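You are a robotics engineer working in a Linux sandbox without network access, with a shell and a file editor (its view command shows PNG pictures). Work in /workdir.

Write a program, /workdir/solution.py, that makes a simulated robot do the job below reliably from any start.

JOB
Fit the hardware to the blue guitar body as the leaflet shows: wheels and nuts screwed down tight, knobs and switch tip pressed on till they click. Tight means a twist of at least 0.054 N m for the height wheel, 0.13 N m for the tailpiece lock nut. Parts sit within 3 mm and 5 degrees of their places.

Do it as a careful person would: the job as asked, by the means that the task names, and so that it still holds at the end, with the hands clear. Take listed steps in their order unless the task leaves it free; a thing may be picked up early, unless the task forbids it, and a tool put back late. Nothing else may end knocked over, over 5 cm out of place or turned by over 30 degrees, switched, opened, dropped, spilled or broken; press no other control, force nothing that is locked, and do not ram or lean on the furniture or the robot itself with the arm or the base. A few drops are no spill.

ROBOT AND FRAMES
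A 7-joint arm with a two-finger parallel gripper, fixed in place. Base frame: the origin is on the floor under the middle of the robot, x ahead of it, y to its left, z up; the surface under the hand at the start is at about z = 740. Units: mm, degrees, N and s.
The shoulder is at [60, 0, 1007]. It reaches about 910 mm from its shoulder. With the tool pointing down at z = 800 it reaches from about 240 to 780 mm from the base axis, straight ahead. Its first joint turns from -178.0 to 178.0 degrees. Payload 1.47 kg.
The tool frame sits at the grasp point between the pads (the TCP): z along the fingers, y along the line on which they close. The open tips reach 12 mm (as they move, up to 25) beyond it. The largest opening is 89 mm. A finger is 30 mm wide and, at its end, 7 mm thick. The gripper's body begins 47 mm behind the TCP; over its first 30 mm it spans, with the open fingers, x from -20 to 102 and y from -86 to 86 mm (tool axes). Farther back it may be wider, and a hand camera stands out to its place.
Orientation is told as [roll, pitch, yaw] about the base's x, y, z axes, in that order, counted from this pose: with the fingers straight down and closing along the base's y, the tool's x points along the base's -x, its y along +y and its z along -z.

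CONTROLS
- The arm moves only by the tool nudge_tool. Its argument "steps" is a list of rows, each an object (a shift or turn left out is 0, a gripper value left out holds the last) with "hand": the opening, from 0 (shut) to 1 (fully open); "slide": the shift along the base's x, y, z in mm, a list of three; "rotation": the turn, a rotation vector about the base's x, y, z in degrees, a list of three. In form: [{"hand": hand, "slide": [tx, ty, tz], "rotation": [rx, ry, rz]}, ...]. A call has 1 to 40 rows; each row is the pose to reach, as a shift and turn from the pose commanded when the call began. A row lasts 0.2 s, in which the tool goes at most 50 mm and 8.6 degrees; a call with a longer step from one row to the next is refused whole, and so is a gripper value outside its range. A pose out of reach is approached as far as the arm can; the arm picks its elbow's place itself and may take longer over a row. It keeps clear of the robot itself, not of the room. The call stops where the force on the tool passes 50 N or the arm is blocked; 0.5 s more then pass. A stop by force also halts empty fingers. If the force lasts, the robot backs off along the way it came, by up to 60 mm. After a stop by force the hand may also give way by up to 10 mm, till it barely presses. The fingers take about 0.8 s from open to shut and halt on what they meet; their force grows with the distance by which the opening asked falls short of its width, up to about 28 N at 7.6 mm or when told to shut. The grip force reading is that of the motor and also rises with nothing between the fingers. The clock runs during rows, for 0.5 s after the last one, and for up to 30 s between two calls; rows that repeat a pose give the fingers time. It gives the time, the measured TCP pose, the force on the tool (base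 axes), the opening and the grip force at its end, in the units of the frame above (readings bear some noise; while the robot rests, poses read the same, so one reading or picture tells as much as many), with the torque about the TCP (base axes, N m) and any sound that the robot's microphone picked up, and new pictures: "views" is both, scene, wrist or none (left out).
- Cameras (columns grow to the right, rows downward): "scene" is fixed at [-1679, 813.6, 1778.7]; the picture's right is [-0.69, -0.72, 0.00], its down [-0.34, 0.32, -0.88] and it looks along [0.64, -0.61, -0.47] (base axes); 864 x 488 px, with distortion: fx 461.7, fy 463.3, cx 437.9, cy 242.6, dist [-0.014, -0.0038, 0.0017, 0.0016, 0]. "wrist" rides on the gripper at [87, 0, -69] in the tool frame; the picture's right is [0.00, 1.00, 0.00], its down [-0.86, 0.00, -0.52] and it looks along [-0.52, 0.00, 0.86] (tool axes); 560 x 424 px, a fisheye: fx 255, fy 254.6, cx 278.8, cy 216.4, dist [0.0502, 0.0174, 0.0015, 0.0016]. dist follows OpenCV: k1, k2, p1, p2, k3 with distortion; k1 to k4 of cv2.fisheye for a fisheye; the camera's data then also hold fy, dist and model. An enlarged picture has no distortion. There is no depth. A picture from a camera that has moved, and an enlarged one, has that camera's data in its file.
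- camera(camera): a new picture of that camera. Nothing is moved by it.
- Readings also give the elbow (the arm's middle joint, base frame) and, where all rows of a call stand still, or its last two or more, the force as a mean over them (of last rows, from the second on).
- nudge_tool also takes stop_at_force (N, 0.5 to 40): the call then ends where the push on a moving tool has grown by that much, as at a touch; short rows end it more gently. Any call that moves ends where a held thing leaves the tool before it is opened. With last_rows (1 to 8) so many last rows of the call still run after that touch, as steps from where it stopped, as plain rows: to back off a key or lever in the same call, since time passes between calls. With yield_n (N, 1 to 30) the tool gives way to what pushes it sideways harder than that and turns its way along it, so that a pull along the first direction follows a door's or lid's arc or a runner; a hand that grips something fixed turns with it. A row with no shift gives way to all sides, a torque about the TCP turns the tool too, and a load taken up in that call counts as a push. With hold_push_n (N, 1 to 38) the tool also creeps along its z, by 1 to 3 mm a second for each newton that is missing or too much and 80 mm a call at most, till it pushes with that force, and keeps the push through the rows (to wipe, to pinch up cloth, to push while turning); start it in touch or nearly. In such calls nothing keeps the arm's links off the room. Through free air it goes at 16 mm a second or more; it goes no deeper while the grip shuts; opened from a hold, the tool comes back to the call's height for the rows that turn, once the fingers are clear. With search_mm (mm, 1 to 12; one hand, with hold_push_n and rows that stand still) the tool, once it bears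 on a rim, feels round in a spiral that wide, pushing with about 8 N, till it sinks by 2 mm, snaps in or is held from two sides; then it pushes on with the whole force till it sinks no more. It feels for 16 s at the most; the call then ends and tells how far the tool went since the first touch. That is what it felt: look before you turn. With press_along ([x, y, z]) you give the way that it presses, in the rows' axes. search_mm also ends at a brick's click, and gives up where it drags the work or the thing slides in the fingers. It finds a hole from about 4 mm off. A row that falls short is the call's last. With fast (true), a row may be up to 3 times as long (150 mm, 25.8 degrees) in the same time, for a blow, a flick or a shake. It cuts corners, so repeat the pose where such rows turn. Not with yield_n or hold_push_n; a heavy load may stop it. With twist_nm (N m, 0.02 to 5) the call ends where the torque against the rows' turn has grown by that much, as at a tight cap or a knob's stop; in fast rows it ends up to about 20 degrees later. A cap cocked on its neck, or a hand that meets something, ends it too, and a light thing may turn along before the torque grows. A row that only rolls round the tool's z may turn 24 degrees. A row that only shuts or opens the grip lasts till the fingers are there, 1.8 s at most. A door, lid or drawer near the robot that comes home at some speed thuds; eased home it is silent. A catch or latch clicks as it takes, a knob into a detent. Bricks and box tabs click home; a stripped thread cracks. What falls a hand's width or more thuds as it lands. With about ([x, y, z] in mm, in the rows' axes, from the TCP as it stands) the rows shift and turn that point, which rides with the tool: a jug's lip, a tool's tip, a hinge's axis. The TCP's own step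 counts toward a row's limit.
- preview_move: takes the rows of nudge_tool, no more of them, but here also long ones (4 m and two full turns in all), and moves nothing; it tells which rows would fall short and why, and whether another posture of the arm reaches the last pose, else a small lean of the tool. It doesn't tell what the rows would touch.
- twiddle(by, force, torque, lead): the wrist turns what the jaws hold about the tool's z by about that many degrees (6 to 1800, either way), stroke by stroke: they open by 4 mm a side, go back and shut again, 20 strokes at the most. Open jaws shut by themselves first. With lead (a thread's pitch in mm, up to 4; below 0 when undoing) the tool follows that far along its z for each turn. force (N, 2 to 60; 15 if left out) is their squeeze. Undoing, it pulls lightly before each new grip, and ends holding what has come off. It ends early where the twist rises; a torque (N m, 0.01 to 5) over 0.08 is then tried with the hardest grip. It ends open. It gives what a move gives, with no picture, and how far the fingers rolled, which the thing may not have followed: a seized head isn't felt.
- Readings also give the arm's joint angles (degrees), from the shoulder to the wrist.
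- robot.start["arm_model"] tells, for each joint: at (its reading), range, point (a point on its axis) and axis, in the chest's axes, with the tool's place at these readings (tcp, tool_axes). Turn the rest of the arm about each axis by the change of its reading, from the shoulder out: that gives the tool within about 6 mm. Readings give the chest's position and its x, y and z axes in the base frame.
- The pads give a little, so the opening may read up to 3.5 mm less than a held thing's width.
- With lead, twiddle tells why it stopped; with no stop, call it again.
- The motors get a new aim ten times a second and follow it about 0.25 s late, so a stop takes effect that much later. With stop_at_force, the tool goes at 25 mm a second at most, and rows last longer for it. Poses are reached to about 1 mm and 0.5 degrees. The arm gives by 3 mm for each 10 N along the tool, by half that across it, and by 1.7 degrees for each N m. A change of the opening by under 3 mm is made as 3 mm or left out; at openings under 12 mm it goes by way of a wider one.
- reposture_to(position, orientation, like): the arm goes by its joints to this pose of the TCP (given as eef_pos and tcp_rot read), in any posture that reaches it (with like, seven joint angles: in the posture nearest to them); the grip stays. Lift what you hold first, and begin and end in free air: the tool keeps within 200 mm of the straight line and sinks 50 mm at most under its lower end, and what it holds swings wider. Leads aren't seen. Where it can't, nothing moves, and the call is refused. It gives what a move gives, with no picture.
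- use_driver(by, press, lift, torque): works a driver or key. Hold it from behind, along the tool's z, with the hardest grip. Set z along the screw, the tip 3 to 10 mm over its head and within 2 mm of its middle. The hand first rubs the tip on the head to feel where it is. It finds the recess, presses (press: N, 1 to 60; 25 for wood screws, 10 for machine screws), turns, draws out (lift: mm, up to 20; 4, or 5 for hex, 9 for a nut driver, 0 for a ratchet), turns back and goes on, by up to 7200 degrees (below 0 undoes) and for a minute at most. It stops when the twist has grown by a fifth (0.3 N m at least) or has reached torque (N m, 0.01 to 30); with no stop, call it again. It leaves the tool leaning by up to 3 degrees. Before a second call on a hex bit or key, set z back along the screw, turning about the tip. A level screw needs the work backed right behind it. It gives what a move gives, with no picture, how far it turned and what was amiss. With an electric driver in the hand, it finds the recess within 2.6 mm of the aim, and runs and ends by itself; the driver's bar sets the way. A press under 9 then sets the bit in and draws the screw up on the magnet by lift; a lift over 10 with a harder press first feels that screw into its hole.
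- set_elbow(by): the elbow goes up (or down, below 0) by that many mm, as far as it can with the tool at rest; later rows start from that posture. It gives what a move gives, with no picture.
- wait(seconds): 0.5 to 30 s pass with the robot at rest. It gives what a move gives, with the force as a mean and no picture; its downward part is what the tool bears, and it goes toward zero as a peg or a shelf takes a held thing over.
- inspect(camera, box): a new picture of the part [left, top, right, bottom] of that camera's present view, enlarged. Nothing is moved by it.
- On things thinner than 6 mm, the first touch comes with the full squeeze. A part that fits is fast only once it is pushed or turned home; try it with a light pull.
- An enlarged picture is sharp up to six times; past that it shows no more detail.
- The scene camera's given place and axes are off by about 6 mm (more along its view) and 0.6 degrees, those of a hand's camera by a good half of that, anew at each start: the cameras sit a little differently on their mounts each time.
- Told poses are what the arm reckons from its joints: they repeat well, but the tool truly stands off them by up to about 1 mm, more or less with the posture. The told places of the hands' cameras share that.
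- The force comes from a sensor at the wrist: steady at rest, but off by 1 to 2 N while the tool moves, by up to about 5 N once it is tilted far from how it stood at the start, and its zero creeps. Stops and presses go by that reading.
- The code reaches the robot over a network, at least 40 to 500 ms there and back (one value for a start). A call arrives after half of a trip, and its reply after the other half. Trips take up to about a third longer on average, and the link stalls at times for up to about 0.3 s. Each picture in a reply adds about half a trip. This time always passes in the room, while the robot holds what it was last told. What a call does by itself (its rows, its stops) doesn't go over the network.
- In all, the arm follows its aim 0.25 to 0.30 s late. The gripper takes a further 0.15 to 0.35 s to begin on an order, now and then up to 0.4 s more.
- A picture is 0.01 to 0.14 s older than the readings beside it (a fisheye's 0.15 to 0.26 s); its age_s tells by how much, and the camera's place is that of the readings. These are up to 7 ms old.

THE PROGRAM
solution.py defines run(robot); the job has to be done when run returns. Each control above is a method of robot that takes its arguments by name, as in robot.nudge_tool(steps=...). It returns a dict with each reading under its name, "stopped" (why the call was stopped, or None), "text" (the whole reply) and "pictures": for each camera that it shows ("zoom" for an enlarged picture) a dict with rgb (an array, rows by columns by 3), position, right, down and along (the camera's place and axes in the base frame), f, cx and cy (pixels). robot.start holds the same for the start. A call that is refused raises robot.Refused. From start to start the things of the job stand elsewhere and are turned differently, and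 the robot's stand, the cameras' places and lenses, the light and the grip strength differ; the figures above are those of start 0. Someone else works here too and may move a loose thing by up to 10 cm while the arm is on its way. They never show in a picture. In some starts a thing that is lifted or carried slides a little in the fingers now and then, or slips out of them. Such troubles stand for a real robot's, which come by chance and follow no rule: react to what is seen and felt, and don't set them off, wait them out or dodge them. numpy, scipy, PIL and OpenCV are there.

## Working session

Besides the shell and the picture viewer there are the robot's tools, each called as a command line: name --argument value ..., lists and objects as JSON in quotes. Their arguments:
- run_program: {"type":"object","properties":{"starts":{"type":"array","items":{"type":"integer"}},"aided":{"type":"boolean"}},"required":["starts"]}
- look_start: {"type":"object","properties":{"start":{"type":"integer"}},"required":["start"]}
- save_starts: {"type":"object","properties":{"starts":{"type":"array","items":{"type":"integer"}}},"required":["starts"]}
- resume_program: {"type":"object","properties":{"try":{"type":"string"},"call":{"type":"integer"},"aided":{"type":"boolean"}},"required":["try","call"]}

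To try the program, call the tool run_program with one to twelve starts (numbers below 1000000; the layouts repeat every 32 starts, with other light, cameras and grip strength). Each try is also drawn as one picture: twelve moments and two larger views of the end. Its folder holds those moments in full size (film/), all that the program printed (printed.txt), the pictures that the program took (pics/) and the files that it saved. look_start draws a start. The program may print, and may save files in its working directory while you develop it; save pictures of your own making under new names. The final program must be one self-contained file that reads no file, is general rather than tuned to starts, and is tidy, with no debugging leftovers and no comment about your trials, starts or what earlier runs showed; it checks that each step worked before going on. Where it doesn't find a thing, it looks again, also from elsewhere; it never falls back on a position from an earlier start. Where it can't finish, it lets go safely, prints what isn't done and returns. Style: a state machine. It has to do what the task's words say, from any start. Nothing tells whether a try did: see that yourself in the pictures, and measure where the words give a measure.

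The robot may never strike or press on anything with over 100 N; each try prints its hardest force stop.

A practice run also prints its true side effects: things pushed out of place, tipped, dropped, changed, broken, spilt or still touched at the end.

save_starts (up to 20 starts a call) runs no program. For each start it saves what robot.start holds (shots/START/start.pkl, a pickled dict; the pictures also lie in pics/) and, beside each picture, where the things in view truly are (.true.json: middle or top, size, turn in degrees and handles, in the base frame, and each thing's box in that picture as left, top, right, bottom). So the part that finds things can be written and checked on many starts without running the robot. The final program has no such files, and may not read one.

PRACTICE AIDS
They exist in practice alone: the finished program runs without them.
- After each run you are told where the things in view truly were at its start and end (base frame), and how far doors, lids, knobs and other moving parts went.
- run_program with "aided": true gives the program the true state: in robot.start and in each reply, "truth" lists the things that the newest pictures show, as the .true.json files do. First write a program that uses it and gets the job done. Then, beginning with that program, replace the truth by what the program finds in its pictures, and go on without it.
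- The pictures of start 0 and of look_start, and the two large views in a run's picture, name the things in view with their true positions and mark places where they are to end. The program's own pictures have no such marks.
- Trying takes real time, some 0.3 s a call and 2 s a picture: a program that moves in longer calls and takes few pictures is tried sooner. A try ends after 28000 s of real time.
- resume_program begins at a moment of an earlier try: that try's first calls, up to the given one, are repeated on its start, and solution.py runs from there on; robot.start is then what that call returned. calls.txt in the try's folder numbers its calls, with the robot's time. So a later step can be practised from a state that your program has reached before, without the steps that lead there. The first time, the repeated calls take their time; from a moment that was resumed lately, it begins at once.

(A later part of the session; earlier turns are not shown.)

```bash
cd /workdir; cat src/a_geom.py src/b_shape.py src/d_parts.py src/e_arm.py
```

```text
import collections
import contextlib
import enum
import functools
import itertools
import math
from typing import NamedTuple

import cv2
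import numpy as np
from scipy.spatial import ConvexHull
from scipy.spatial.transform import Rotation

# ---------------------------------------------------------------- geometry

X, Y, Z = np.eye(3)


def unit(v):
    v = np.asarray(v, float)
    return v / (np.linalg.norm(v, axis=-1, keepdims=True) + 1e-12)


def spin(vector):
    """Rotation matrix of a rotation vector in radians."""
    return cv2.Rodrigues(np.asarray(vector, float))[0]


def turn(axis, degrees):
    return spin(unit(axis) * math.radians(degrees))


def turn_vector(R):
    """Rotation vector of a matrix, in degrees."""
    return Rotation.from_matrix(R).as_rotvec(degrees=True)


def angle(a, b):
    return math.degrees(math.acos(np.clip(unit(a) @ unit(b), -1, 1)))


def swing(a, b):
    """The shortest rotation that takes direction a to direction b."""
    axis = np.cross(a, b)
    if np.linalg.norm(axis) < 1e-9:
        axis = np.cross(a, X if abs(unit(a)[0]) < 0.9 else Y)
    return turn(axis, angle(a, b))


def bearing(v):
    return math.degrees(math.atan2(v[1], v[0]))


def heading(degrees):
    return np.array([math.cos(math.radians(degrees)), math.sin(math.radians(degrees)), 0.0])


def wrap(degrees):
    return (degrees + 180) % 360 - 180


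def plan_distance(a, b):
    return np.linalg.norm((np.asarray(a) - b)[..., :2], axis=-1)


class Pose:
    """A rigid placement: axes R and origin p."""

    def __init__(self, p=(0, 0, 0), R=np.eye(3)):
        self.p, self.R = np.array(p, float), np.array(R, float)

    def __matmul__(self, other):
        if isinstance(other, Pose):
            return Pose(self.R @ other.p + self.p, self.R @ other.R)
        return np.asarray(other, float) @ self.R.T + self.p

    def inverse(self):
        return Pose(-self.R.T @ self.p, self.R.T)

    def local(self, points):
        return (np.asarray(points, float) - self.p) @ self.R

    def shifted(self, by):
        return Pose(self.p + by, self.R)

    def turned(self, R, about):
        return Pose(about + R @ (self.p - about), R @ self.R)

    @property
    def axis(self):
        return self.R[:, 2]


# ---------------------------------------------------------------- shapes


class Edges:
    """Points on a shape's edges, with tangents and the normals of the two faces that meet there.

    Each shows where it is part of the outline; one with a crease weight also shows on the inside.
    """

    def __init__(self, rows):
        self.rows = rows = np.asarray(rows, float).reshape(-1, 13)
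        self.point, self.tangent = rows[:, 0:3], rows[:, 3:6]
        self.face1, self.face2, self.crease = rows[:, 6:9], rows[:, 9:12], rows[:, 12]

    def __add__(self, other):
        return Edges(np.vstack([self.rows, other.rows]))

    def placed(self, pose):
        turned = [v @ pose.R.T for v in (self.tangent, self.face1, self.face2)]
        return Edges(np.column_stack([pose @ self.point, *turned, self.crease]))


def rounded_path(half, sides):
    """Points round a rectangle (which may shrink to a line or a point), with outward normals."""
    angles = (np.arange(sides) * 360 / sides).reshape(4, -1)
    points, normals = [], []
    for quarter, sign in zip(angles, ((1, 1), (-1, 1), (-1, -1), (1, -1))):
        for a in [*quarter, quarter[0] + 90]:
            points.append([sign[0] * half[0], sign[1] * half[1], 0.0])
            normals.append(heading(a))
    return np.array(points), np.array(normals)


def swept_edges(path, normals, profile, pitch, upright=0.0):
    """Edges of a profile of (offset, height, crease) points swept round a closed path."""
    rings = [path + r * normals + z * Z for r, z, _ in profile]
    along = np.roll(rings[int(np.argmax([r for r, _, _ in profile]))], -1, 0)
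    along = along - rings[int(np.argmax([r for r, _, _ in profile]))]
    keep = np.linalg.norm(along, axis=1) > 1e-6
    outward = unit(np.cross(along[keep], Z))
    slopes = [(0.0, -1.0)] + [unit([b[1] - a[1], a[0] - b[0]]) for a, b in zip(profile, profile[1:])] + [(0.0, 1.0)]
    faces = [outward * nr + nz * Z for nr, nz in slopes]
    rows = []
    for k, ring in enumerate(rings):
        start, step = ring[keep], np.roll(ring, -1, 0)[keep] - ring[keep]
        ends = np.cumsum(np.linalg.norm(step, axis=1))
        count = max(12, int(ends[-1] / pitch))
        for s in (np.arange(count) + 0.5) * ends[-1] / count:
            i = int(np.searchsorted(ends, s))
            at = start[i] + step[i] - unit(step[i]) * (ends[i] - s)
            rows.append([*at, *unit(step[i]), *faces[k][i], *faces[k + 1][i], profile[k][2]])
        if k + 1 < len(rings) and profile[k + 1][1] != profile[k][1]:
            rise = rings[k + 1][keep] - start
            count = int(np.linalg.norm(rise[0]) / pitch + 0.3)
            for i in range(len(start)):
                for s in (np.arange(count) + 0.5) / max(count, 1):
                    rows.append([*(start[i] + s * rise[i]), *unit(rise[i]), *faces[k + 1][i], *faces[k + 1][i - 1], upright])
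    return Edges(rows)


def marking(at, radius, half=(0, 0), facing=1, pitch=1.2, weight=1.0):
    """A closed line drawn on a flat face that looks up (facing 1) or down (-1)."""
    edges = swept_edges(*rounded_path(half, 32), [(radius, 0, weight)], pitch).placed(Pose(at))
    edges.face1[:] = edges.face2[:] = facing * Z
    return edges


class Solid:
    """A profile of (radius, height, crease) points swept round a rectangle of the given half sizes."""

    def __init__(self, profile, half=(0, 0), at=(0, 0, 0), sides=32):
        self.profile, self.half, self.at, self.sides = profile, np.array(half, float), np.array(at, float), sides
        self.radii, self.heights = np.array(profile, float)[:, :2].T

    def edges(self, pitch):
        return swept_edges(*rounded_path(self.half, self.sides), self.profile, pitch).placed(Pose(self.at))

    def distance(self, points):
        """About how far points lie outside (below 0: inside)."""
        q = points - self.at
        over = np.abs(q[..., :2]) - self.half
        side = np.linalg.norm(np.maximum(over, 0), axis=-1) + np.minimum(over.max(-1), 0)
        side = side - np.interp(q[..., 2], self.heights, self.radii)
        end = np.maximum(self.heights[0] - q[..., 2], q[..., 2] - self.heights[-1])
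        return np.hypot(np.maximum(side, 0), np.maximum(end, 0)) + np.minimum(np.maximum(side, end), 0)

    def hull(self):
        path, normals = rounded_path(self.half, 24)
        return np.vstack([path + r * normals + z * Z for r, z, _ in self.profile]) + self.at


def block(low, high):
    low, high = np.array(low, float), np.array(high, float)
    return Solid([(0.01, low[2], 1), (0.01, high[2], 1)], (high - low)[:2] / 2, [*(low + high)[:2] / 2, 0])


# ---------------------------------------------------------------- the things of the job (mm)

BODY_OUTLINE = [
    (210, -6), (208, 50), (202, 78), (192, 102), (177, 123), (158, 138), (138, 148), (117, 154), (90, 154), (66, 150),
    (49, 144), (28, 133), (-13, 112), (-30, 105), (-48, 103), (-61, 106), (-102, 122), (-124, 126), (-145, 127),
    (-165, 126), (-188, 118), (-196, 110), (-204, 98), (-206, 90), (-204, 78), (-192, 66), (-171, 56), (-162, 49),
    (-155, 40), (-150, 28), (-143, 27), (-143, -27), (-148, -28), (-145, -48), (-146, -56), (-150, -62), (-165, -76),
    (-170, -86), (-169, -96), (-164, -106), (-156, -114), (-146, -118), (-132, -120), (-112, -121), (-83, -117),
    (-37, -105), (-25, -104), (-17, -106), (0, -112), (26, -131), (44, -142), (70, -152), (96, -156), (119, -156),
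    (144, -151), (162, -142), (177, -128), (192, -106), (202, -79), (208, -50)]
BODY_HEIGHT = 44.0
BOARD_HALF, BOARD_HEIGHT, BOARD_RIM = (450.0, 175.0), 13.0, 4.0
BENCH_FRONT, BENCH_HALF = -210.0, 645.0
CAVITY_HALF, CAVITY_DEPTH = (19.85, 35.85), 17.0

# Places on the body: from the middle of its top, towards the tail and away from the knobs.
NECK_CAVITY, BRIDGE_CAVITY, SWITCH = (-91, 0), (11, 0), (-111, 84)
POSTS, STUDS = [(55, 37), (55, -37)], [(99, 41), (99, -41)]
INNER_POTS, OUTER_POTS = [(71, -88), (123, -76)], [(101, -128), (153, -112)]

POST = [Solid([(2, 0, 0), (2, 18, 0.3), (1, 19, 1)])]
STUD = [Solid([(3, 0, 0), (3, 25, 0.3), (2, 26, 1)])]
POT = [Solid([(3, 2, 0), (3, 10.1, 1), (2.17, 11, 1)])]
LEVER = [Solid([(6, 0, 0), (6, 5, 0.5), (5, 6, 1)]), Solid([(3.6, 6, 0), (3.6, 11.5, 1)]),
         Solid([(1.75, 11.5, 0), (1.75, 21.4, 0.3), (1.16, 22, 1)])]
FITTINGS = ([(at, POST) for at in POSTS] + [(at, STUD) for at in STUDS]
            + [(at, POT) for at in INNER_POTS + OUTER_POTS] + [(SWITCH, LEVER)])

GREY, CREAM, YELLOW = (-1, 0.23), (-1, 0.45), (0.23, 1)


def joined(list_of_edges):
    return sum(list_of_edges[1:], list_of_edges[0])


class Kind:
    """A kind of part: its solids about its foot's middle, the lines drawn on it, and how it is held.

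    pitch: spacing of its edge points; tint: how much redder than blue it may look;
    waist: height at which the jaws meet it; tips: height of the finger tips when it is held upright;
    beneath: solids that do not show from above.
    """

    def __init__(self, name, solids, marks, pitch, waist, tips, tint=GREY, beneath=()):
        self.name, self.pitch, self.waist, self.tips, self.tint = name, pitch, waist, tips, tint
        self.solids = [*solids, *beneath]
        self.edges = joined([s.edges(pitch) for s in solids] + marks)
        self.hull = np.vstack([s.hull() for s in self.solids])
        self.half, self.height = self.hull[:, :2].max(0), self.hull[:, 2].max()
        self.middle = Z * self.height / 2
        self.radius = np.linalg.norm(self.hull - self.middle, axis=1).max()
        self.round = not solids[0].half.any()

    def distance(self, points):
        return np.min([s.distance(points) for s in self.solids], 0)


def eased(radius, height, edge, half):
    """A solid whose upper and lower edges are rounded."""
    lower = [(radius - edge + 0.01, 0, 0), (radius - 0.3 * edge, 0.3 * edge, 0.4), (radius, edge, 0)]
    return Solid(lower + [(r, height - z, crease) for r, z, crease in lower[::-1]], half, sides=16)


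def bore(radius, height=0.0, y=0.0):
    """The mouth of a hole, in a part's foot or at a height in its top."""
    return marking((0, y, height), radius, facing=1 if height else -1, pitch=0.8 if y == 0 else 1.2)


def bores(spacing, radius, height):
    return [bore(radius, z, y) for y in (-spacing, spacing) for z in (0, height)]


def knob(name, tint):
    return Kind(name, [Solid([(12.5, 0, 1), (11.9, 12.5, 0.4), (10.6, 14, 0.4)])],
                [marking((0, 0, 14.2), 7), bore(3.3)], 1.3, 6.5, 3.0, tint)


def humbucker(name, tint):
    poles = [marking((x, y, 26.5), 2.3) for x in (-9, 9) for y in range(-25, 26, 10)]
    return Kind(name, [eased(2.2, 26.2, 2.2, (16.75, 32.75))], poles, 2.0, 13, 15, tint)


SADDLES = [Solid([(0.1, 10.1, 0), (0.1, 13.3, 0.7)], (1.2, 4.1), (0, 10.4 * (i - 2.5), 0), 4) for i in range(6)]
SPACER = Kind("spacer", [Solid([(6.5, 0, 1), (6.5, 7.6, 1)])], [bore(3.3), bore(3.3, 7.6)], 0.9, 3.8, 1.0)
WHEEL = Kind("height wheel", [Solid([(8.85, 2.5, 1), (8.85, 6.8, 1)])], [bore(4.5), bore(2.3), bore(2.3, 6.8)],
             1.0, 4.6, 0.0, YELLOW, beneath=[Solid([(4.5, 0, 1), (4.5, 2.5, 0)])])
TAILPIECE = Kind("tailpiece", [eased(8.9, 11, 1.0, (0, 41))], bores(41, 3.8, 11), 2.0, 5.5, 1.5)
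BRIDGE = Kind("bridge", [eased(6.4, 10.1, 0.7, (0, 36.6)), *SADDLES], bores(37, 2.6, 10.1), 1.8, 5, 1.3)
NUT = Kind("lock nut", [Solid([(8.35, 0, 1), (8.35, 9, 0.5), (7.7, 9.1, 0), (7.6, 10.3, 0), (7, 11, 1)])],
           [bore(3.2)], 1.0, 4.8, 2.2)
BLACK_HUMBUCKER, GOLD_HUMBUCKER = humbucker("black humbucker", GREY), humbucker("gold humbucker", YELLOW)
PICKUP_RING = Kind("pickup ring", [Solid([(2, 0, 1), (2, 6.7, 1)], (21, 43.5))],
                   [marking((0, 0, z), 0.01, (19.5, 35.4), 1 if z else -1, 2.0) for z in (0, 6.7)], 2.0, 3.3, 0.8, CREAM)
AMBER_KNOB, BLACK_KNOB = knob("amber knob", YELLOW), knob("black knob", GREY)
SWITCH_RING = Kind("switch ring", [Solid([(17, 0, 0.3), (17, 1.6, 1)])], [bore(6.5), bore(6.5, 1.6)], 1.5, 0.8, -2.8, CREAM)
SWITCH_TIP = Kind("switch tip", [Solid([(3.85, 0, 1), (5, 11.2, 0), (4, 14.8, 0), (1.8, 16, 0)])],
                  [bore(2.1)], 0.7, 9.5, 4.0, CREAM)
TIP_LYING_HEIGHT, TIP_LYING_TILT = 4.8, 88.7

# Kinds of the same shape; kinds that are the same either way up; kinds that may lie so low that the fingers go to the ground.
SHAPES = [[SPACER], [WHEEL], [NUT], [SWITCH_TIP], [SWITCH_RING], [AMBER_KNOB, BLACK_KNOB],
          [TAILPIECE], [BRIDGE], [PICKUP_RING], [GOLD_HUMBUCKER, BLACK_HUMBUCKER]]
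REVERSIBLE = [SPACER, TAILPIECE, PICKUP_RING, SWITCH_RING]
LOW_KINDS = [WHEEL, SWITCH_RING, SWITCH_TIP]


class Step(NamedTuple):
    """A part's place, and the heights of its foot over the body: clear of its pin or rim, caught on it, and home.

    snug: the height to which it slides, if it has to be screwed (with a lead, to a torque) or pressed from there.
    """
    kind: Kind
    at: tuple
    clear: float
    caught: float
    home: float
    snug: float = None
    lead: float = 0.0
    torque: float = 0.0
    clicks: bool = False


# In the leaflet's order.
STEPS = [*(Step(SPACER, at, 26, 23.5, 0) for at in STUDS),
         *(Step(WHEEL, at, 19, 16.5, 0, snug=2.5, lead=0.7, torque=0.054) for at in POSTS),
         Step(TAILPIECE, (99, 0), 26, 23, 7.6),
         Step(BRIDGE, (55, 0), 19, 16, 6.8),
         *(Step(NUT, at, 26, 25.1, 18.5, snug=24.5, lead=1.0, torque=0.13) for at in STUDS),
         Step(BLACK_HUMBUCKER, BRIDGE_CAVITY, 0, -3.5, -15.8),
         Step(GOLD_HUMBUCKER, NECK_CAVITY, 0, -3.5, -15.8),
         *(Step(PICKUP_RING, at, 10.4, 7, 0) for at in (BRIDGE_CAVITY, NECK_CAVITY)),
         *(Step(AMBER_KNOB, at, 11, 8.5, 2.6, snug=3.6, clicks=True) for at in INNER_POTS),
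         *(Step(BLACK_KNOB, at, 11, 8.5, 2.6, snug=3.6, clicks=True) for at in OUTER_POTS),
         Step(SWITCH_RING, SWITCH, 6, 4.7, 0),
         Step(SWITCH_TIP, SWITCH, 22, 19.5, 12, snug=17, clicks=True)]

# The work board's stands: place, the parts that wait on them, and the stand itself.
STAND_HEIGHT = 8.0
PEG = [Solid([(5, 0, 0), (5, 8, 1)]), Solid([(2, 8, 0), (2, 12, 1)])]
RAILS = [block((-19, y - 3, 0), (19, y + 3, 8)) for y in (-41, 41)]
STANDS = [((275, -125), WHEEL, PEG), ((330, -125), WHEEL, PEG), ((275, -68), SPACER, PEG), ((330, -68), SPACER, PEG),
          ((400, -100), SWITCH_RING, [Solid([(11, 0, 0), (11, 8, 1)]), Solid([(5.5, 8, 0), (5.5, 12, 1)])]),
          ((400, -25), None, [Solid([(6, 0, 0), (6, 8, 1)]), Solid([(1.5, 8, 0), (1.5, 12, 1)])]),
          ((-325, 0), PICKUP_RING, RAILS), ((-405, 0), PICKUP_RING, RAILS)]


def body_edges():
    """Edges of the bare body: its outline, and its exact features."""
    path = np.column_stack([BODY_OUTLINE, np.zeros(len(BODY_OUTLINE))])
    outline = swept_edges(path, 0 * path, [(0, -BODY_HEIGHT, 0), (0, -1.5, 1)], 5.0)
    cavities = [marking((*at, -0.15), 0.5, np.subtract(CAVITY_HALF, 0.5), pitch=2.0) for at in (NECK_CAVITY, BRIDGE_CAVITY)]
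    fittings = [s.edges(1.0).placed(Pose((*at, 0))) for at, solids in FITTINGS for s in solids]
    return outline, joined(cavities + fittings)


OUTLINE_EDGES, EXACT_EDGES = body_edges()
BOARD_EDGES = (Solid([(0.01, -BOARD_HEIGHT, 1), (0.01, 0, 1)], BOARD_HALF, sides=4).edges(2.0)
               + marking((0, 0, 0), 0.01, np.subtract(BOARD_HALF, BOARD_RIM), pitch=2.0))


# ---------------------------------------------------------------- the arm and its hand

FINGERS_DOWN = np.diag([-1.0, 1.0, -1.0])
FULL_OPENING = 88.9
PAD_SETBACK = 1.5


def tip_reach(opening):
    """How far the finger tips stand beyond the TCP; they swing on links."""
    return math.sqrt(55.0 ** 2 - (opening / 2 - 9) ** 2) - 29.9


def hand_axes(yaw, lean=(0, 0, 0)):
    """Tool axes with the camera's side towards a bearing, then leaned by a rotation vector in degrees."""
    return spin(np.radians(lean)) @ turn(Z, yaw + 180) @ FINGERS_DOWN


def yaw_and_lean(R):
    lean = swing(-Z, R[:, 2])
    return bearing(lean.T @ R[:, 0]), turn_vector(lean)


def hand_boxes(opening):
    """The hand as boxes (low corner, high corner) in tool axes: each finger from its tip up, then the rest."""
    tip, y = tip_reach(opening), opening / 2
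    finger = [((-15, y, tip - 40), (15, y + 2, tip - PAD_SETBACK)), ((-16, y + 2, tip - 42), (16, y + 7, tip)),
              ((-9, y + 7, tip - 36), (9, y + 14, tip - 6.5)), ((-18, y + 1, tip - 54), (18, y + 24, tip - 36)),
              ((-18, min(y + 1, 12), -77), (18, y + 41, tip - 50))]
    mirrored = [((low[0], -high[1], low[2]), (high[0], -low[1], high[2])) for low, high in finger]
    rest = [((-20, -48, -77), (102, 48, -47)), ((-54, -58, -150), (106, 58, -77)), ((-46, -46, -290), (46, 46, -150))]
    return np.array(finger + mirrored + rest, float)


def behind_hand(points, eye, opening):
    """Which points (tool axes) the fingers or the palm hide from an eye."""
    boxes = np.vstack([hand_boxes(opening)[:10], [((-20, -48, -77), (20, 48, -47))]])
    rays = (points - eye)[..., None, :]
    rays = np.where(np.abs(rays) < 1e-9, 1e-9, rays)
    a, b = (boxes[:, 0] - eye) / rays, (boxes[:, 1] - eye) / rays
    enter, leave = np.minimum(a, b).max(-1), np.maximum(a, b).min(-1)
    return ((enter < leave) & (enter < 1) & (leave > 0)).any(-1)


def finger_edges(opening):
    """The sides of the finger ends as the hand's camera sees them, in tool axes."""
    tip, rows = tip_reach(opening), []
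    for side in (1, -1):
        for x, y, low, high in ((15, 6.8, -10, -3), (-15, 0.2, -28, -4)):
            faces = (X, side * Y) if x > 0 else (-X, -side * Y)
            rows += [[x, side * (opening / 2 + y), tip + z, *Z, *faces[0], *faces[1], 0] for z in np.linspace(low, high, 15)]
    return Edges(rows)


def box_points(low, high, spacing):
    """Points on the faces of a box."""
    ticks = [np.linspace(a, b, int((b - a) / spacing) + 2) for a, b in zip(low, high)]
    grid = np.stack(np.meshgrid(*ticks), -1).reshape(-1, 3)
    return grid[(np.isclose(grid, low) | np.isclose(grid, high)).any(1)]


@functools.lru_cache(maxsize=None)
def hand_points(opening):
    """Points on the finger ends, and points on the rest of the hand."""
    boxes = hand_boxes(opening)
    ends = [0, 1, 2, 5, 6, 7]
    return (np.vstack([box_points(*boxes[i], 3.5) for i in ends]),
            np.vstack([box_points(*box, 14) for i, box in enumerate(boxes) if i not in ends]))


class Trouble(Exception):
    """A step did not work as planned."""


class Arm:
    """Moves the tool, and knows which poses the joints allow."""

    def __init__(self, robot):
        self.robot = robot
        model = robot.start["arm_model"]
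        chest = Pose(robot.start["chest position"], np.array(robot.start["chest axes"]).T)
        self.zero, self.limits = np.array(model["at"]), np.array(model["range"])
        self.points, self.axes = chest @ np.array(model["point"]), unit(np.array(model["axis"]) @ chest.R.T)
        self.shoulder = self.points[1]
        self.bias, self.clicks = np.zeros(3), 0
        self.note(robot.start, Pose())
        self.home = self.tool

    def note(self, reply, aim):
        """Takes in a reply. The tool lands within a millimetre of its aim; a larger gap means that the aim has moved."""
        axes = Rotation.from_euler("xyz", reply["tcp_rot"], degrees=True).as_matrix() @ FINGERS_DOWN
        self.tool = Pose(reply["eef_pos"] - self.bias, axes)
        shift, twist = self.tool.p - aim.p, turn_vector(axes @ aim.R.T)
        shift *= np.where(np.abs(shift) > 1.1, 1, 0.2)
        twist *= 1 if np.abs(twist).max() > 0.7 else 0.2
        self.aim = Pose(aim.p + shift, spin(np.radians(twist)) @ aim.R)
        self.joints = np.array(reply["joint angles"])
        self.opening, self.squeeze = reply["gripper_width"], reply["finger_force"]
        self.force, self.torque = np.array(reply["contact_force"]), np.array(reply["wrist_torque"])
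        self.stopped = reply["stopped"]
        self.clicks += any(line.startswith("heard") and ("snap" in line or "click" in line) for line in reply["text"].splitlines())

    def chain(self, joints):
        """The tool's pose, and the joints' points and axes, at given readings."""
        link, points, axes = Pose(), [], []
        for point, axis, change in zip(self.points, self.axes, np.radians(joints - self.zero)):
            points.append(link @ point)
            axes.append(link.R @ axis)
            R = spin(axis * change)
            link = link @ Pose(point - R @ point, R)
        return link @ self.home, np.array(points), np.array(axes)

    def azimuth(self, point):
        return bearing(point - self.shoulder)

    def roll_of(self, pose):
        """About the last joint's reading for a pose."""
        return wrap(self.azimuth(pose.p - 247 * pose.axis) - yaw_and_lean(pose.R)[0])

    def posture(self, pose, margin=6.0):
        """Joint readings for a pose with the elbow up and room to spare, or None."""
        if np.linalg.norm(pose.p - 247 * pose.axis - self.shoulder) > 725:
            return None
        q = np.array([self.azimuth(pose.p - 247 * pose.axis), 0, 0, 105, 0, 75, self.roll_of(pose)], float)
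        freedom = np.array([1, 1, 0.02, 1, 1, 1, 1])
        for _ in range(25):
            tool, points, axes = self.chain(q)
            error = np.r_[pose.p - tool.p, 200 * cv2.Rodrigues(pose.R @ tool.R.T)[0].ravel()]
            if np.linalg.norm(error) < 1:
                spare = np.minimum(q - self.limits[:, 0], self.limits[:, 1] - q).min()
                bent = np.linalg.norm(points[5] - self.shoulder) < 641
                return q if spare > margin and bent and q[5] > 12 else None
            J = np.vstack([np.cross(axes, tool.p - points).T, 200 * axes.T])
            step = np.degrees(freedom * (J.T @ np.linalg.solve(J * freedom @ J.T + 50 * np.eye(6), error)))
            q += step * min(1, 25 / np.abs(step).max())
        return None

    def between(self, start, end, share):
        """A pose on the straight way between two, turning the way that the last joint allows."""
        (yaw0, lean0), (yaw1, lean1) = yaw_and_lean(start.R), yaw_and_lean(end.R)
        sweep = wrap(self.azimuth(end.p - 247 * end.axis) - self.azimuth(start.p - 247 * start.axis))
        near = self.joints[6] if start is self.aim else 0
        twist = sweep - self.roll_of(end) + near + wrap(self.roll_of(start) - near)
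        if abs(wrap(yaw1 - yaw0)) < 15:
            twist = wrap(yaw1 - yaw0)
        return Pose(start.p + share * (end.p - start.p), hand_axes(yaw0 + share * twist, lean0 + share * (lean1 - lean0)))

    def way(self, poses, stride=40.0):
        """Poses a row apart that lead from the tool through the given ones."""
        rows = [self.aim]
        for end in poses:
            start = rows[-1]
            fine = [self.between(start, end, share) for share in np.linspace(0, 1, 5)]
            turned = sum(np.linalg.norm(turn_vector(b.R @ a.R.T)) for a, b in zip(fine, fine[1:]))
            count = math.ceil(max(np.linalg.norm(end.p - start.p) / stride, turned / 7.5, 1))
            rows += [self.between(start, end, (i + 1) / count) for i in range(count)]
        return rows[1:]

    def send(self, poses, opening=None, **options):
        """One call, with a row for each pose."""
        start = self.aim
        rows = [{"slide": (pose.p - start.p).tolist(), "rotation": turn_vector(pose.R @ start.R.T).tolist()} for pose in poses]
        if opening is not None:
            rows[0]["hand"] = float(np.clip(opening / FULL_OPENING, 0, 1))
        self.note(self.robot.nudge_tool(steps=rows, **options), poses[-1])

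    def move(self, *poses, opening=None, stride=40.0):
        """Goes through poses in free air."""
        left = self.way(poses, stride)
        while left:
            count = 1
            while count < min(len(left), 39) and np.linalg.norm(turn_vector(left[count].R @ self.aim.R.T)) < 170:
                count += 1
            goal = left[count - 1]
            self.send(left[:count] + [goal], opening)
            if self.stopped or np.linalg.norm(self.tool.p - goal.p) > 8 or np.linalg.norm(turn_vector(self.tool.R @ goal.R.T)) > 5:
                raise Trouble(f"the arm did not get where it was sent ({self.stopped})")
            left, opening = left[count:], None

    def raise_elbow(self):
        """Rolls of the tool make the elbow sink sideways; this brings it back up."""
        upright = self.posture(self.tool, 0)
        if upright is not None and np.abs(self.joints - upright)[[2, 4]].max() > 20:
            self.note(self.robot.set_elbow(by=300), self.aim)

    def untangle(self):
        """Brings the joints back to their usual posture, well above the bench, if they have strayed from it and can return."""
        self.raise_elbow()
        usual = self.posture(self.tool, 0)
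        if usual is not None and np.abs(self.joints - usual).max() < 45:
            return
        azimuth = self.azimuth(self.tool.p)
        high = Pose([*self.tool.p[:2], max(self.tool.p[2], self.shoulder[2] - 40)], self.tool.R)
        rest = Pose(self.shoulder + 485 * heading(azimuth) + 25 * Z, hand_axes(azimuth))
        goal = dict(position=(rest.p + self.bias).tolist(), orientation=[0, 0, wrap(azimuth + 180)], like=self.posture(rest, 0).tolist())
        for start in (high, rest):
            with contextlib.suppress(Trouble):
                self.move(start)
            with contextlib.suppress(self.robot.Refused):
                self.note(self.robot.reposture_to(**goal), rest)
                break

    def grip(self, opening):
        self.send([self.aim] * 3, opening)

    def feel(self, shift, force, stride=1.0, twist=0.0, about=None):
        """Moves by a shift till something pushes back; tells whether it did. twist: degrees about an upright through a point."""
        count = int(np.clip(math.ceil(np.linalg.norm(shift) / stride), 1, 40))
        shares = (np.arange(count) + 1) / count
        about = self.aim.p if about is None else about
        self.send([self.aim.turned(turn(Z, twist * s), about).shifted(shift * s) for s in shares], stop_at_force=force)
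        return bool(self.stopped)

    def twiddle(self, **options):
        """Turns what the jaws hold; tells how many degrees the fingers rolled."""
        reply = self.robot.twiddle(**options)
        self.note(reply, self.aim)
        return abs(reply["fingers rolled"])

    def pull_tight(self):
        """Shuts the jaws, rolls them clockwise and opens them again. Tells the greatest twist that was held against them."""
        opening, slack, twists = self.opening, self.torque[2], []
        self.grip(0)
        for _ in range(8):
            self.send([self.aim.turned(turn(-Z, degrees), self.aim.p) for degrees in (2, 4, 6)])
            twists.append(self.torque[2])
        self.grip(opening)
        note("pull", slack, self.torque[2], twists, self.squeeze)  # DEV
        return max(twists) - np.mean([slack, self.torque[2]])
```

```bash
cd /workdir; cat src/f_world.py src/g_eyes.py; cat x_ring.py; cat p_res.py; cat p_full.py
```

```text
# ---------------------------------------------------------------- what stands where

MAP_LOW, MAP_SIZE = np.array([-700.0, -400.0]), (1400, 1000)
LEAFLET_HALF, LEAFLET_RISE, LEAFLET_RUN, LEAFLET_DEPTH = 210.0, 265.0, 150.0, 195.0


class Part:
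    """A part where it was last seen, or is thought to be.

    fresh: seen from close by and not touched since; fitted: put at its place; fast: screwed tight or clicked home.
    """

    def __init__(self, kind, pose, fresh=False):
        self.kind, self.pose, self.fresh, self.fitted, self.fast = kind, pose, fresh, False, False

    def hides(self, points, eye):
        way = points[:, None] + unit(eye - points)[:, None] * np.arange(1, 70, 1.5)[:, None]
        return (self.kind.distance(self.pose.local(way)) < 0.7).any(1)

    @property
    def centre(self):
        return self.pose @ self.kind.middle


class Relief:
    """The height of everything, on a millimetre grid that lies along the work board."""

    def __init__(self, board, heights):
        self.board, self.heights, self.grown = board, heights, {0: heights}

    def cells(self, points):
        return self.board.local(points)[..., :2] - MAP_LOW

    def at(self, points, margin=0):
        """The greatest height within a margin of each point; with a margin below zero, the least."""
        if margin not in self.grown:
            disc = cv2.getStructuringElement(cv2.MORPH_ELLIPSE if abs(margin) < 5 else cv2.MORPH_RECT, (2 * abs(margin) + 1,) * 2)
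            self.grown[margin] = (cv2.dilate if margin > 0 else cv2.erode)(self.heights, disc)
        cell = np.clip(np.rint(self.cells(points)).astype(int), 0, np.subtract(MAP_SIZE, 1))
        return self.grown[margin][cell[..., 1], cell[..., 0]]

    def clearance(self, points, margin=0):
        return (points[..., 2] - self.at(points, margin)).min(-1)

    def fill(self, outline, height):
        cv2.fillPoly(self.heights, [np.rint(self.cells(outline) * 16).astype(np.int32)], float(height), shift=4)

    def add(self, solid, pose):
        """Raises the relief to a solid's upper side."""
        hull = pose @ solid.hull()
        planes = ConvexHull(np.column_stack([self.cells(hull), hull[:, 2]])).equations
        low = np.clip(np.floor(self.cells(hull).min(0)).astype(int), 0, MAP_SIZE)
        high = np.clip(np.ceil(self.cells(hull).max(0)).astype(int) + 1, 0, MAP_SIZE)
        patch = self.heights[low[1]:high[1], low[0]:high[0]]
        if patch.size:
            inside = np.zeros(patch.shape, np.uint8)
            cv2.fillConvexPoly(inside, cv2.convexHull(np.rint((self.cells(hull) - low) * 16).astype(np.int32)), 1, shift=4)
            roofs = np.unique(planes[planes[:, 2] > 0.15].round(4), axis=0)
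            cells = np.dstack(np.meshgrid(np.arange(low[0], high[0]), np.arange(low[1], high[1])))
            top = (-(cells @ roofs[:, :2].T + roofs[:, 3]) / roofs[:, 2]).min(-1)
            np.maximum(patch, np.where(inside > 0, top, 0), out=patch, casting="unsafe")

    def hides(self, points, eye):
        """Which points have something between them and an eye."""
        rays = unit(eye - points)
        way = points[:, None] + rays[:, None] * np.r_[2:20:1.5, 20:100:4][:, None]
        return (way[..., 2] < self.at(way) - 1.0).any(1)


def level(outline, z=0.0):
    return np.column_stack([outline, np.full(len(outline), z)])


def rectangle(half, at=(0, 0), z=0.0):
    return level(np.array([(1, 1), (-1, 1), (-1, -1), (1, -1)]) * half + at, z)


class World:
    """The body and the work board (top faces), the leaflet (front edge) and the parts, as last seen."""

    def __init__(self, body):
        self.body = body
        self.board = body @ Pose((1, 0, -BODY_HEIGHT))
        self.leaflet = None
        self.parts = []
        self.clutter = np.zeros((0, 3))

    @property
    def bench(self):
        return self.board.p[2] - BOARD_HEIGHT

    def parts_on_stands(self):
        """The parts that wait on the board's stands when the job begins."""
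        return [Part(kind, self.board @ Pose((*at, STAND_HEIGHT))) for at, kind, _ in STANDS if kind]

    def missing(self, kinds):
        """Those of the kinds of which fewer parts are known than the job needs."""
        return [kind for kind in kinds if sum(part.kind is kind for part in self.parts) < sum(step.kind is kind for step in STEPS)]

    def add(self, part):
        """Takes in a part that has been seen, in place of any loose one that was thought to lie within it."""
        self.parts = [other for other in self.parts if other.fitted or part.kind.distance(part.pose.local(other.centre)) > 0] + [part]

    def move_body(self, body):
        for part in self.parts:
            if part.fitted:
                part.pose = body @ self.body.inverse() @ part.pose
        self.body = body

    def ground(self):
        """The relief of the broad surfaces alone."""
        return self.relief(self.parts, pins=False)

    def relief(self, without=(), pins=True):
        """Everything but the given parts, with or without the body's fittings and the board's stands."""
        relief = Relief(self.board, np.full(MAP_SIZE[::-1], self.bench, np.float32))
        relief.fill(self.board @ rectangle(np.subtract(BOARD_HALF, 0.5)), self.board.p[2])
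        relief.fill(self.body @ level(BODY_OUTLINE), self.body.p[2])
        for at in (NECK_CAVITY, BRIDGE_CAVITY):
            relief.fill(self.body @ rectangle(np.subtract(CAVITY_HALF, 0.5), at), self.body.p[2] - CAVITY_DEPTH)
        if self.leaflet is not None:
            for rise in np.arange(0, LEAFLET_RISE + 1, 5.0):
                front = max(rise - 5, 0) * LEAFLET_RUN / LEAFLET_RISE
                half = (LEAFLET_HALF + 3, (LEAFLET_DEPTH - front) / 2)
                relief.fill(self.leaflet @ rectangle(half, (0, front + half[1])), self.bench + rise)
        fixtures = [(self.body, at, solids) for at, solids in FITTINGS] + [(self.board, at, solids) for at, _, solids in STANDS]
        for frame, at, solids in fixtures if pins else ():
            for solid in solids:
                relief.add(solid, frame @ Pose((*at, 0)))
        for part in self.parts:
            if part not in without:
                for solid in part.kind.solids:
                    relief.add(solid, part.pose)
        return relief


def behind(*things):
    """Tells which points a view does not show, as the hand or one of the things (reliefs, parts) is in the way."""
    def hidden(points, view):
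        return np.any([view.behind_hand(points), *(thing.hides(points, view.camera.p) for thing in things)], 0)
    return hidden


def hand_clearance(relief, tool, opening, margin=1):
    """How far the finger ends stay above things, and the rest of the hand (with more room round it)."""
    ends, rest = hand_points(round(opening))
    wider = 8 if margin else 3
    return min(relief.clearance(tool @ ends, margin), relief.clearance(tool @ rest, wider) - wider / 2)


# ---------------------------------------------------------------- looking


class Eyes:
    """The hand's camera: where to put it, and its pictures."""

    def __init__(self, robot, arm):
        self.robot, self.arm = robot, arm
        picture = robot.start["pictures"]["wrist"]
        self.lens = {key: picture[key] for key in ("f", "fy", "cx", "cy", "dist")}
        self.size = np.array(picture["rgb"].shape[1::-1])
        self.seat = arm.tool.inverse() @ Pose(picture["position"], np.array([picture[k] for k in ("right", "down", "along")]).T)
        self.mount = Pose()
        self.grip_offset = np.zeros(3)

    def fisheye(self, local):
        """Pixels in the plain picture of points in the camera's axes."""
        off = np.hypot(local[..., 0], local[..., 1])[..., None] + 1e-9
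        theta = np.arctan2(off, local[..., 2:])
        bent = theta * (1 + sum(k * theta ** (2 * i + 2) for i, k in enumerate(self.lens["dist"])))
        return local[..., :2] / off * bent * [self.lens["f"], self.lens["fy"]] + [self.lens["cx"], self.lens["cy"]]

    def in_sight(self, tool, points, opening):
        """The share of points that the camera sees past the hand."""
        local = tool.local(points)
        pixels = self.fisheye(self.seat.local(local))
        inside = (pixels > 12).all(1) & (pixels < self.size - 12).all(1) & (np.linalg.norm(pixels - self.size / 2, axis=1) < 230)
        return (inside & ~behind_hand(local, self.seat.p, opening)).mean()

    def stance(self, relief, eye, points, opening=FULL_OPENING):
        """A tool pose with the camera at eye and the points in sight, or None."""
        outward = np.cross(heading(self.arm.azimuth(eye)), Z)
        now = self.arm.roll_of(self.arm.tool)
        choices = []
        for lean in (0, 15, 30, 45):
            for roll in [now, *range(-150, 151, 15)]:
                R = hand_axes(self.arm.azimuth(eye) - roll, outward * lean)
                tool = Pose(eye - R @ self.seat.p, R)
                seen = self.in_sight(tool, points, opening)
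                choices.append((abs(roll - now) + 0.3 * abs(roll) + 5 * lean + 1500 * (1 - seen), seen, tool))
        for _, seen, tool in sorted(choices, key=lambda choice: choice[0]):
            near = np.linalg.norm((tool.p - self.arm.shoulder)[:2]) < 195
            if seen > 0.6 and not near and hand_clearance(relief, tool, opening, 8) > 12 and self.arm.posture(tool, 12) is not None:
                return tool
        return None

    def shoot(self, points):
        """An enlarged picture round some points, from where the hand is."""
        pixels = self.fisheye((self.arm.tool @ self.seat @ self.mount).local(points))
        middle, half = (pixels.max(0) + pixels.min(0)) / 2, max(np.ptp(pixels, axis=0).max() / 2, 40)
        low = np.clip(middle - half, 0, self.size - 40)
        box = np.r_[low, np.clip(middle + half, low + 40, self.size)]
        picture = self.robot.inspect(camera="wrist", box=[int(b) for b in box])["pictures"]["zoom"]
        return View(picture, self.seat, self.mount, self.arm.opening)


def ball(centre, radius):
    return centre + radius * np.vstack([np.eye(3), -np.eye(3), [np.zeros(3)]])


def travel(arm, relief, goal, opening=None, load=None, room=14.0):
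    """Goes up, across and down to a pose, no higher than the way needs. load: points of a held thing, in tool axes."""
    if np.abs(arm.joints[[2, 4]]).max() > 110:
        arm.untangle()
    widths = {round(arm.opening), round(arm.opening if opening is None else opening)}

    def lack(pose):
        clear = min(hand_clearance(relief, pose, width, 8) for width in widths)
        if load is not None:
            clear = min(clear, relief.clearance(pose @ load, 8))
        return max(room - clear, 0)

    count = int(np.linalg.norm(goal.p - arm.tool.p) / 12 + abs(arm.roll_of(goal) - arm.roll_of(arm.tool)) / 8) + 2
    way = [arm.between(arm.aim, goal, i / count) for i in range(count + 1)]
    for pose in way[1:-1]:
        out = (pose.p - arm.shoulder) * [1, 1, 0]
        pose.p += unit(out) * max(215 - np.linalg.norm(out), 0)
    lifts = np.array([lack(pose) for pose in way])
    heights = np.array([pose.p[2] for pose in way]) + lifts
    heights = np.minimum(np.maximum.accumulate(heights), np.maximum.accumulate(heights[::-1])[::-1])
    heights = np.maximum.reduce([heights, np.r_[heights[0], heights[:-1]], np.r_[heights[1:], heights[-1]]])
    way = [Pose([*pose.p[:2], z], pose.R) for pose, z in zip(way, heights)]
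    if opening is not None and lifts[0] > 0:
        arm.move(way[0])
    arm.move(*way[:-1:3], way[-1], goal, opening=opening, stride=40 if load is None else 25)
    arm.raise_elbow()


def run(robot):
    F=resumed(robot,'029_start133'); w,arm=F.world,F.arm; F.step=STEPS[-2]
    p=F.loose(SWITCH_RING)[0]; p.pose=w.board@Pose((349.5,-19.8,0)); S=dict(p=p)
    def where():
        r=F.robot.camera(camera='wrist'); SHOTS.pop(); t=truth_of(F,SWITCH_RING,S['p'].centre)
        c=np.array(t['centre'],float); S['p'].pose=Pose([*c[:2],w.board.p[2]]); note('   ring at',w.board.local(c).round(1),'tilt',t['tilt'],'yaw',t['yaw']); return S['p'].pose.p
    def go(xy,R,op,z=0):
        ends=hand_points(round(op))[0]; tool=Pose([0,0,0],R); pts=tool@ends; low=pts[pts[:,2]<pts[:,2].min()+.01].mean(0)
        tool=Pose(np.array([*xy[:2],w.board.p[2]+z])-low,R); travel(arm,w.relief(),tool.shifted(Z*25),op); F.descend(tool.shifted(-Z*3),1.5)
        note('   touch at',arm.tool.p[2]-tool.p[2],arm.force); return tool
    def up(): arm.move(arm.aim.shifted(Z*60),stride=15)
    U,Vv=w.board.R[:,0],w.board.R[:,1]; yu=bearing(U); yv=bearing(Vv)
    try:
        c=p.pose.p
        for pitch,f,yaw in ((45,2.5,0),(55,2.5,20),(35,2.5,-20),(25,2.5,10),(45,6,-10),(55,6,5),(45,1,15)):
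            d=turn(Z,yaw-15)@U; R=turn(np.cross(Z,d),-pitch)@hand_axes(bearing(d))
            corner=np.array([-15,0,tip_reach(34)-1.5])+F.eyes.grip_offset
            tool=Pose(c+Z*1.7-R@corner,R); note('pitch',pitch,f,'roll',arm.roll_of(tool),hand_clearance(w.ground(),tool,42,0),R[2,0])
            travel(arm,w.relief(),tool.shifted(Z*30),42); F.descend(tool.shifted(-Z*(3+f/2)),f); note('   corner',w.board.local(arm.tool@corner)[2],arm.force)
            at=arm.aim; arm.grip(0); note('   width',arm.opening,arm.force,w.board.local(arm.tool@corner)[2])
            if arm.opening>25:
                arm.move(at.shifted(Z*30),stride=5); arm.move(at.shifted(Z*30+U*40),at.shifted(Z*30)); note('   lifted',arm.opening); c0=c; where(); F.descend(at.shifted(Z),2)
            arm.grip(42); up(); c=where()
    finally: save(over=OVER,mount=(F.eyes.mount.p,F.eyes.mount.R),seat=(F.eyes.seat.p,F.eyes.seat.R))
exec(open('/workdir/devck.py').read())
def resumed(robot,run,placed=None,cls=None):
    n=int(run.split('start')[1]); now=robot.start
    spy=Spy(robot); spy.start=pickle.load(open(f'/workdir/shots/{n}/start.pkl','rb'))
    C=pickle.load(open(f'/workdir/runs/{run}/ckpt.pkl','rb')); c=[c for c in C.values() if c['state']=='NEXT_STEP' and placed in (None,len(c['placed']))][-1]
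    F=restore((cls or Fitter)(spy),c); F.arm.note(now,Pose()); return F
def run(robot):
    note(os.getcwd()); robot=Spy(robot); F=Fitter(robot)
    try: F.run()
    finally: save(over=OVER,mount=(F.eyes.mount.p,F.eyes.mount.R),seat=(F.eyes.seat.p,F.eyes.seat.R))
```

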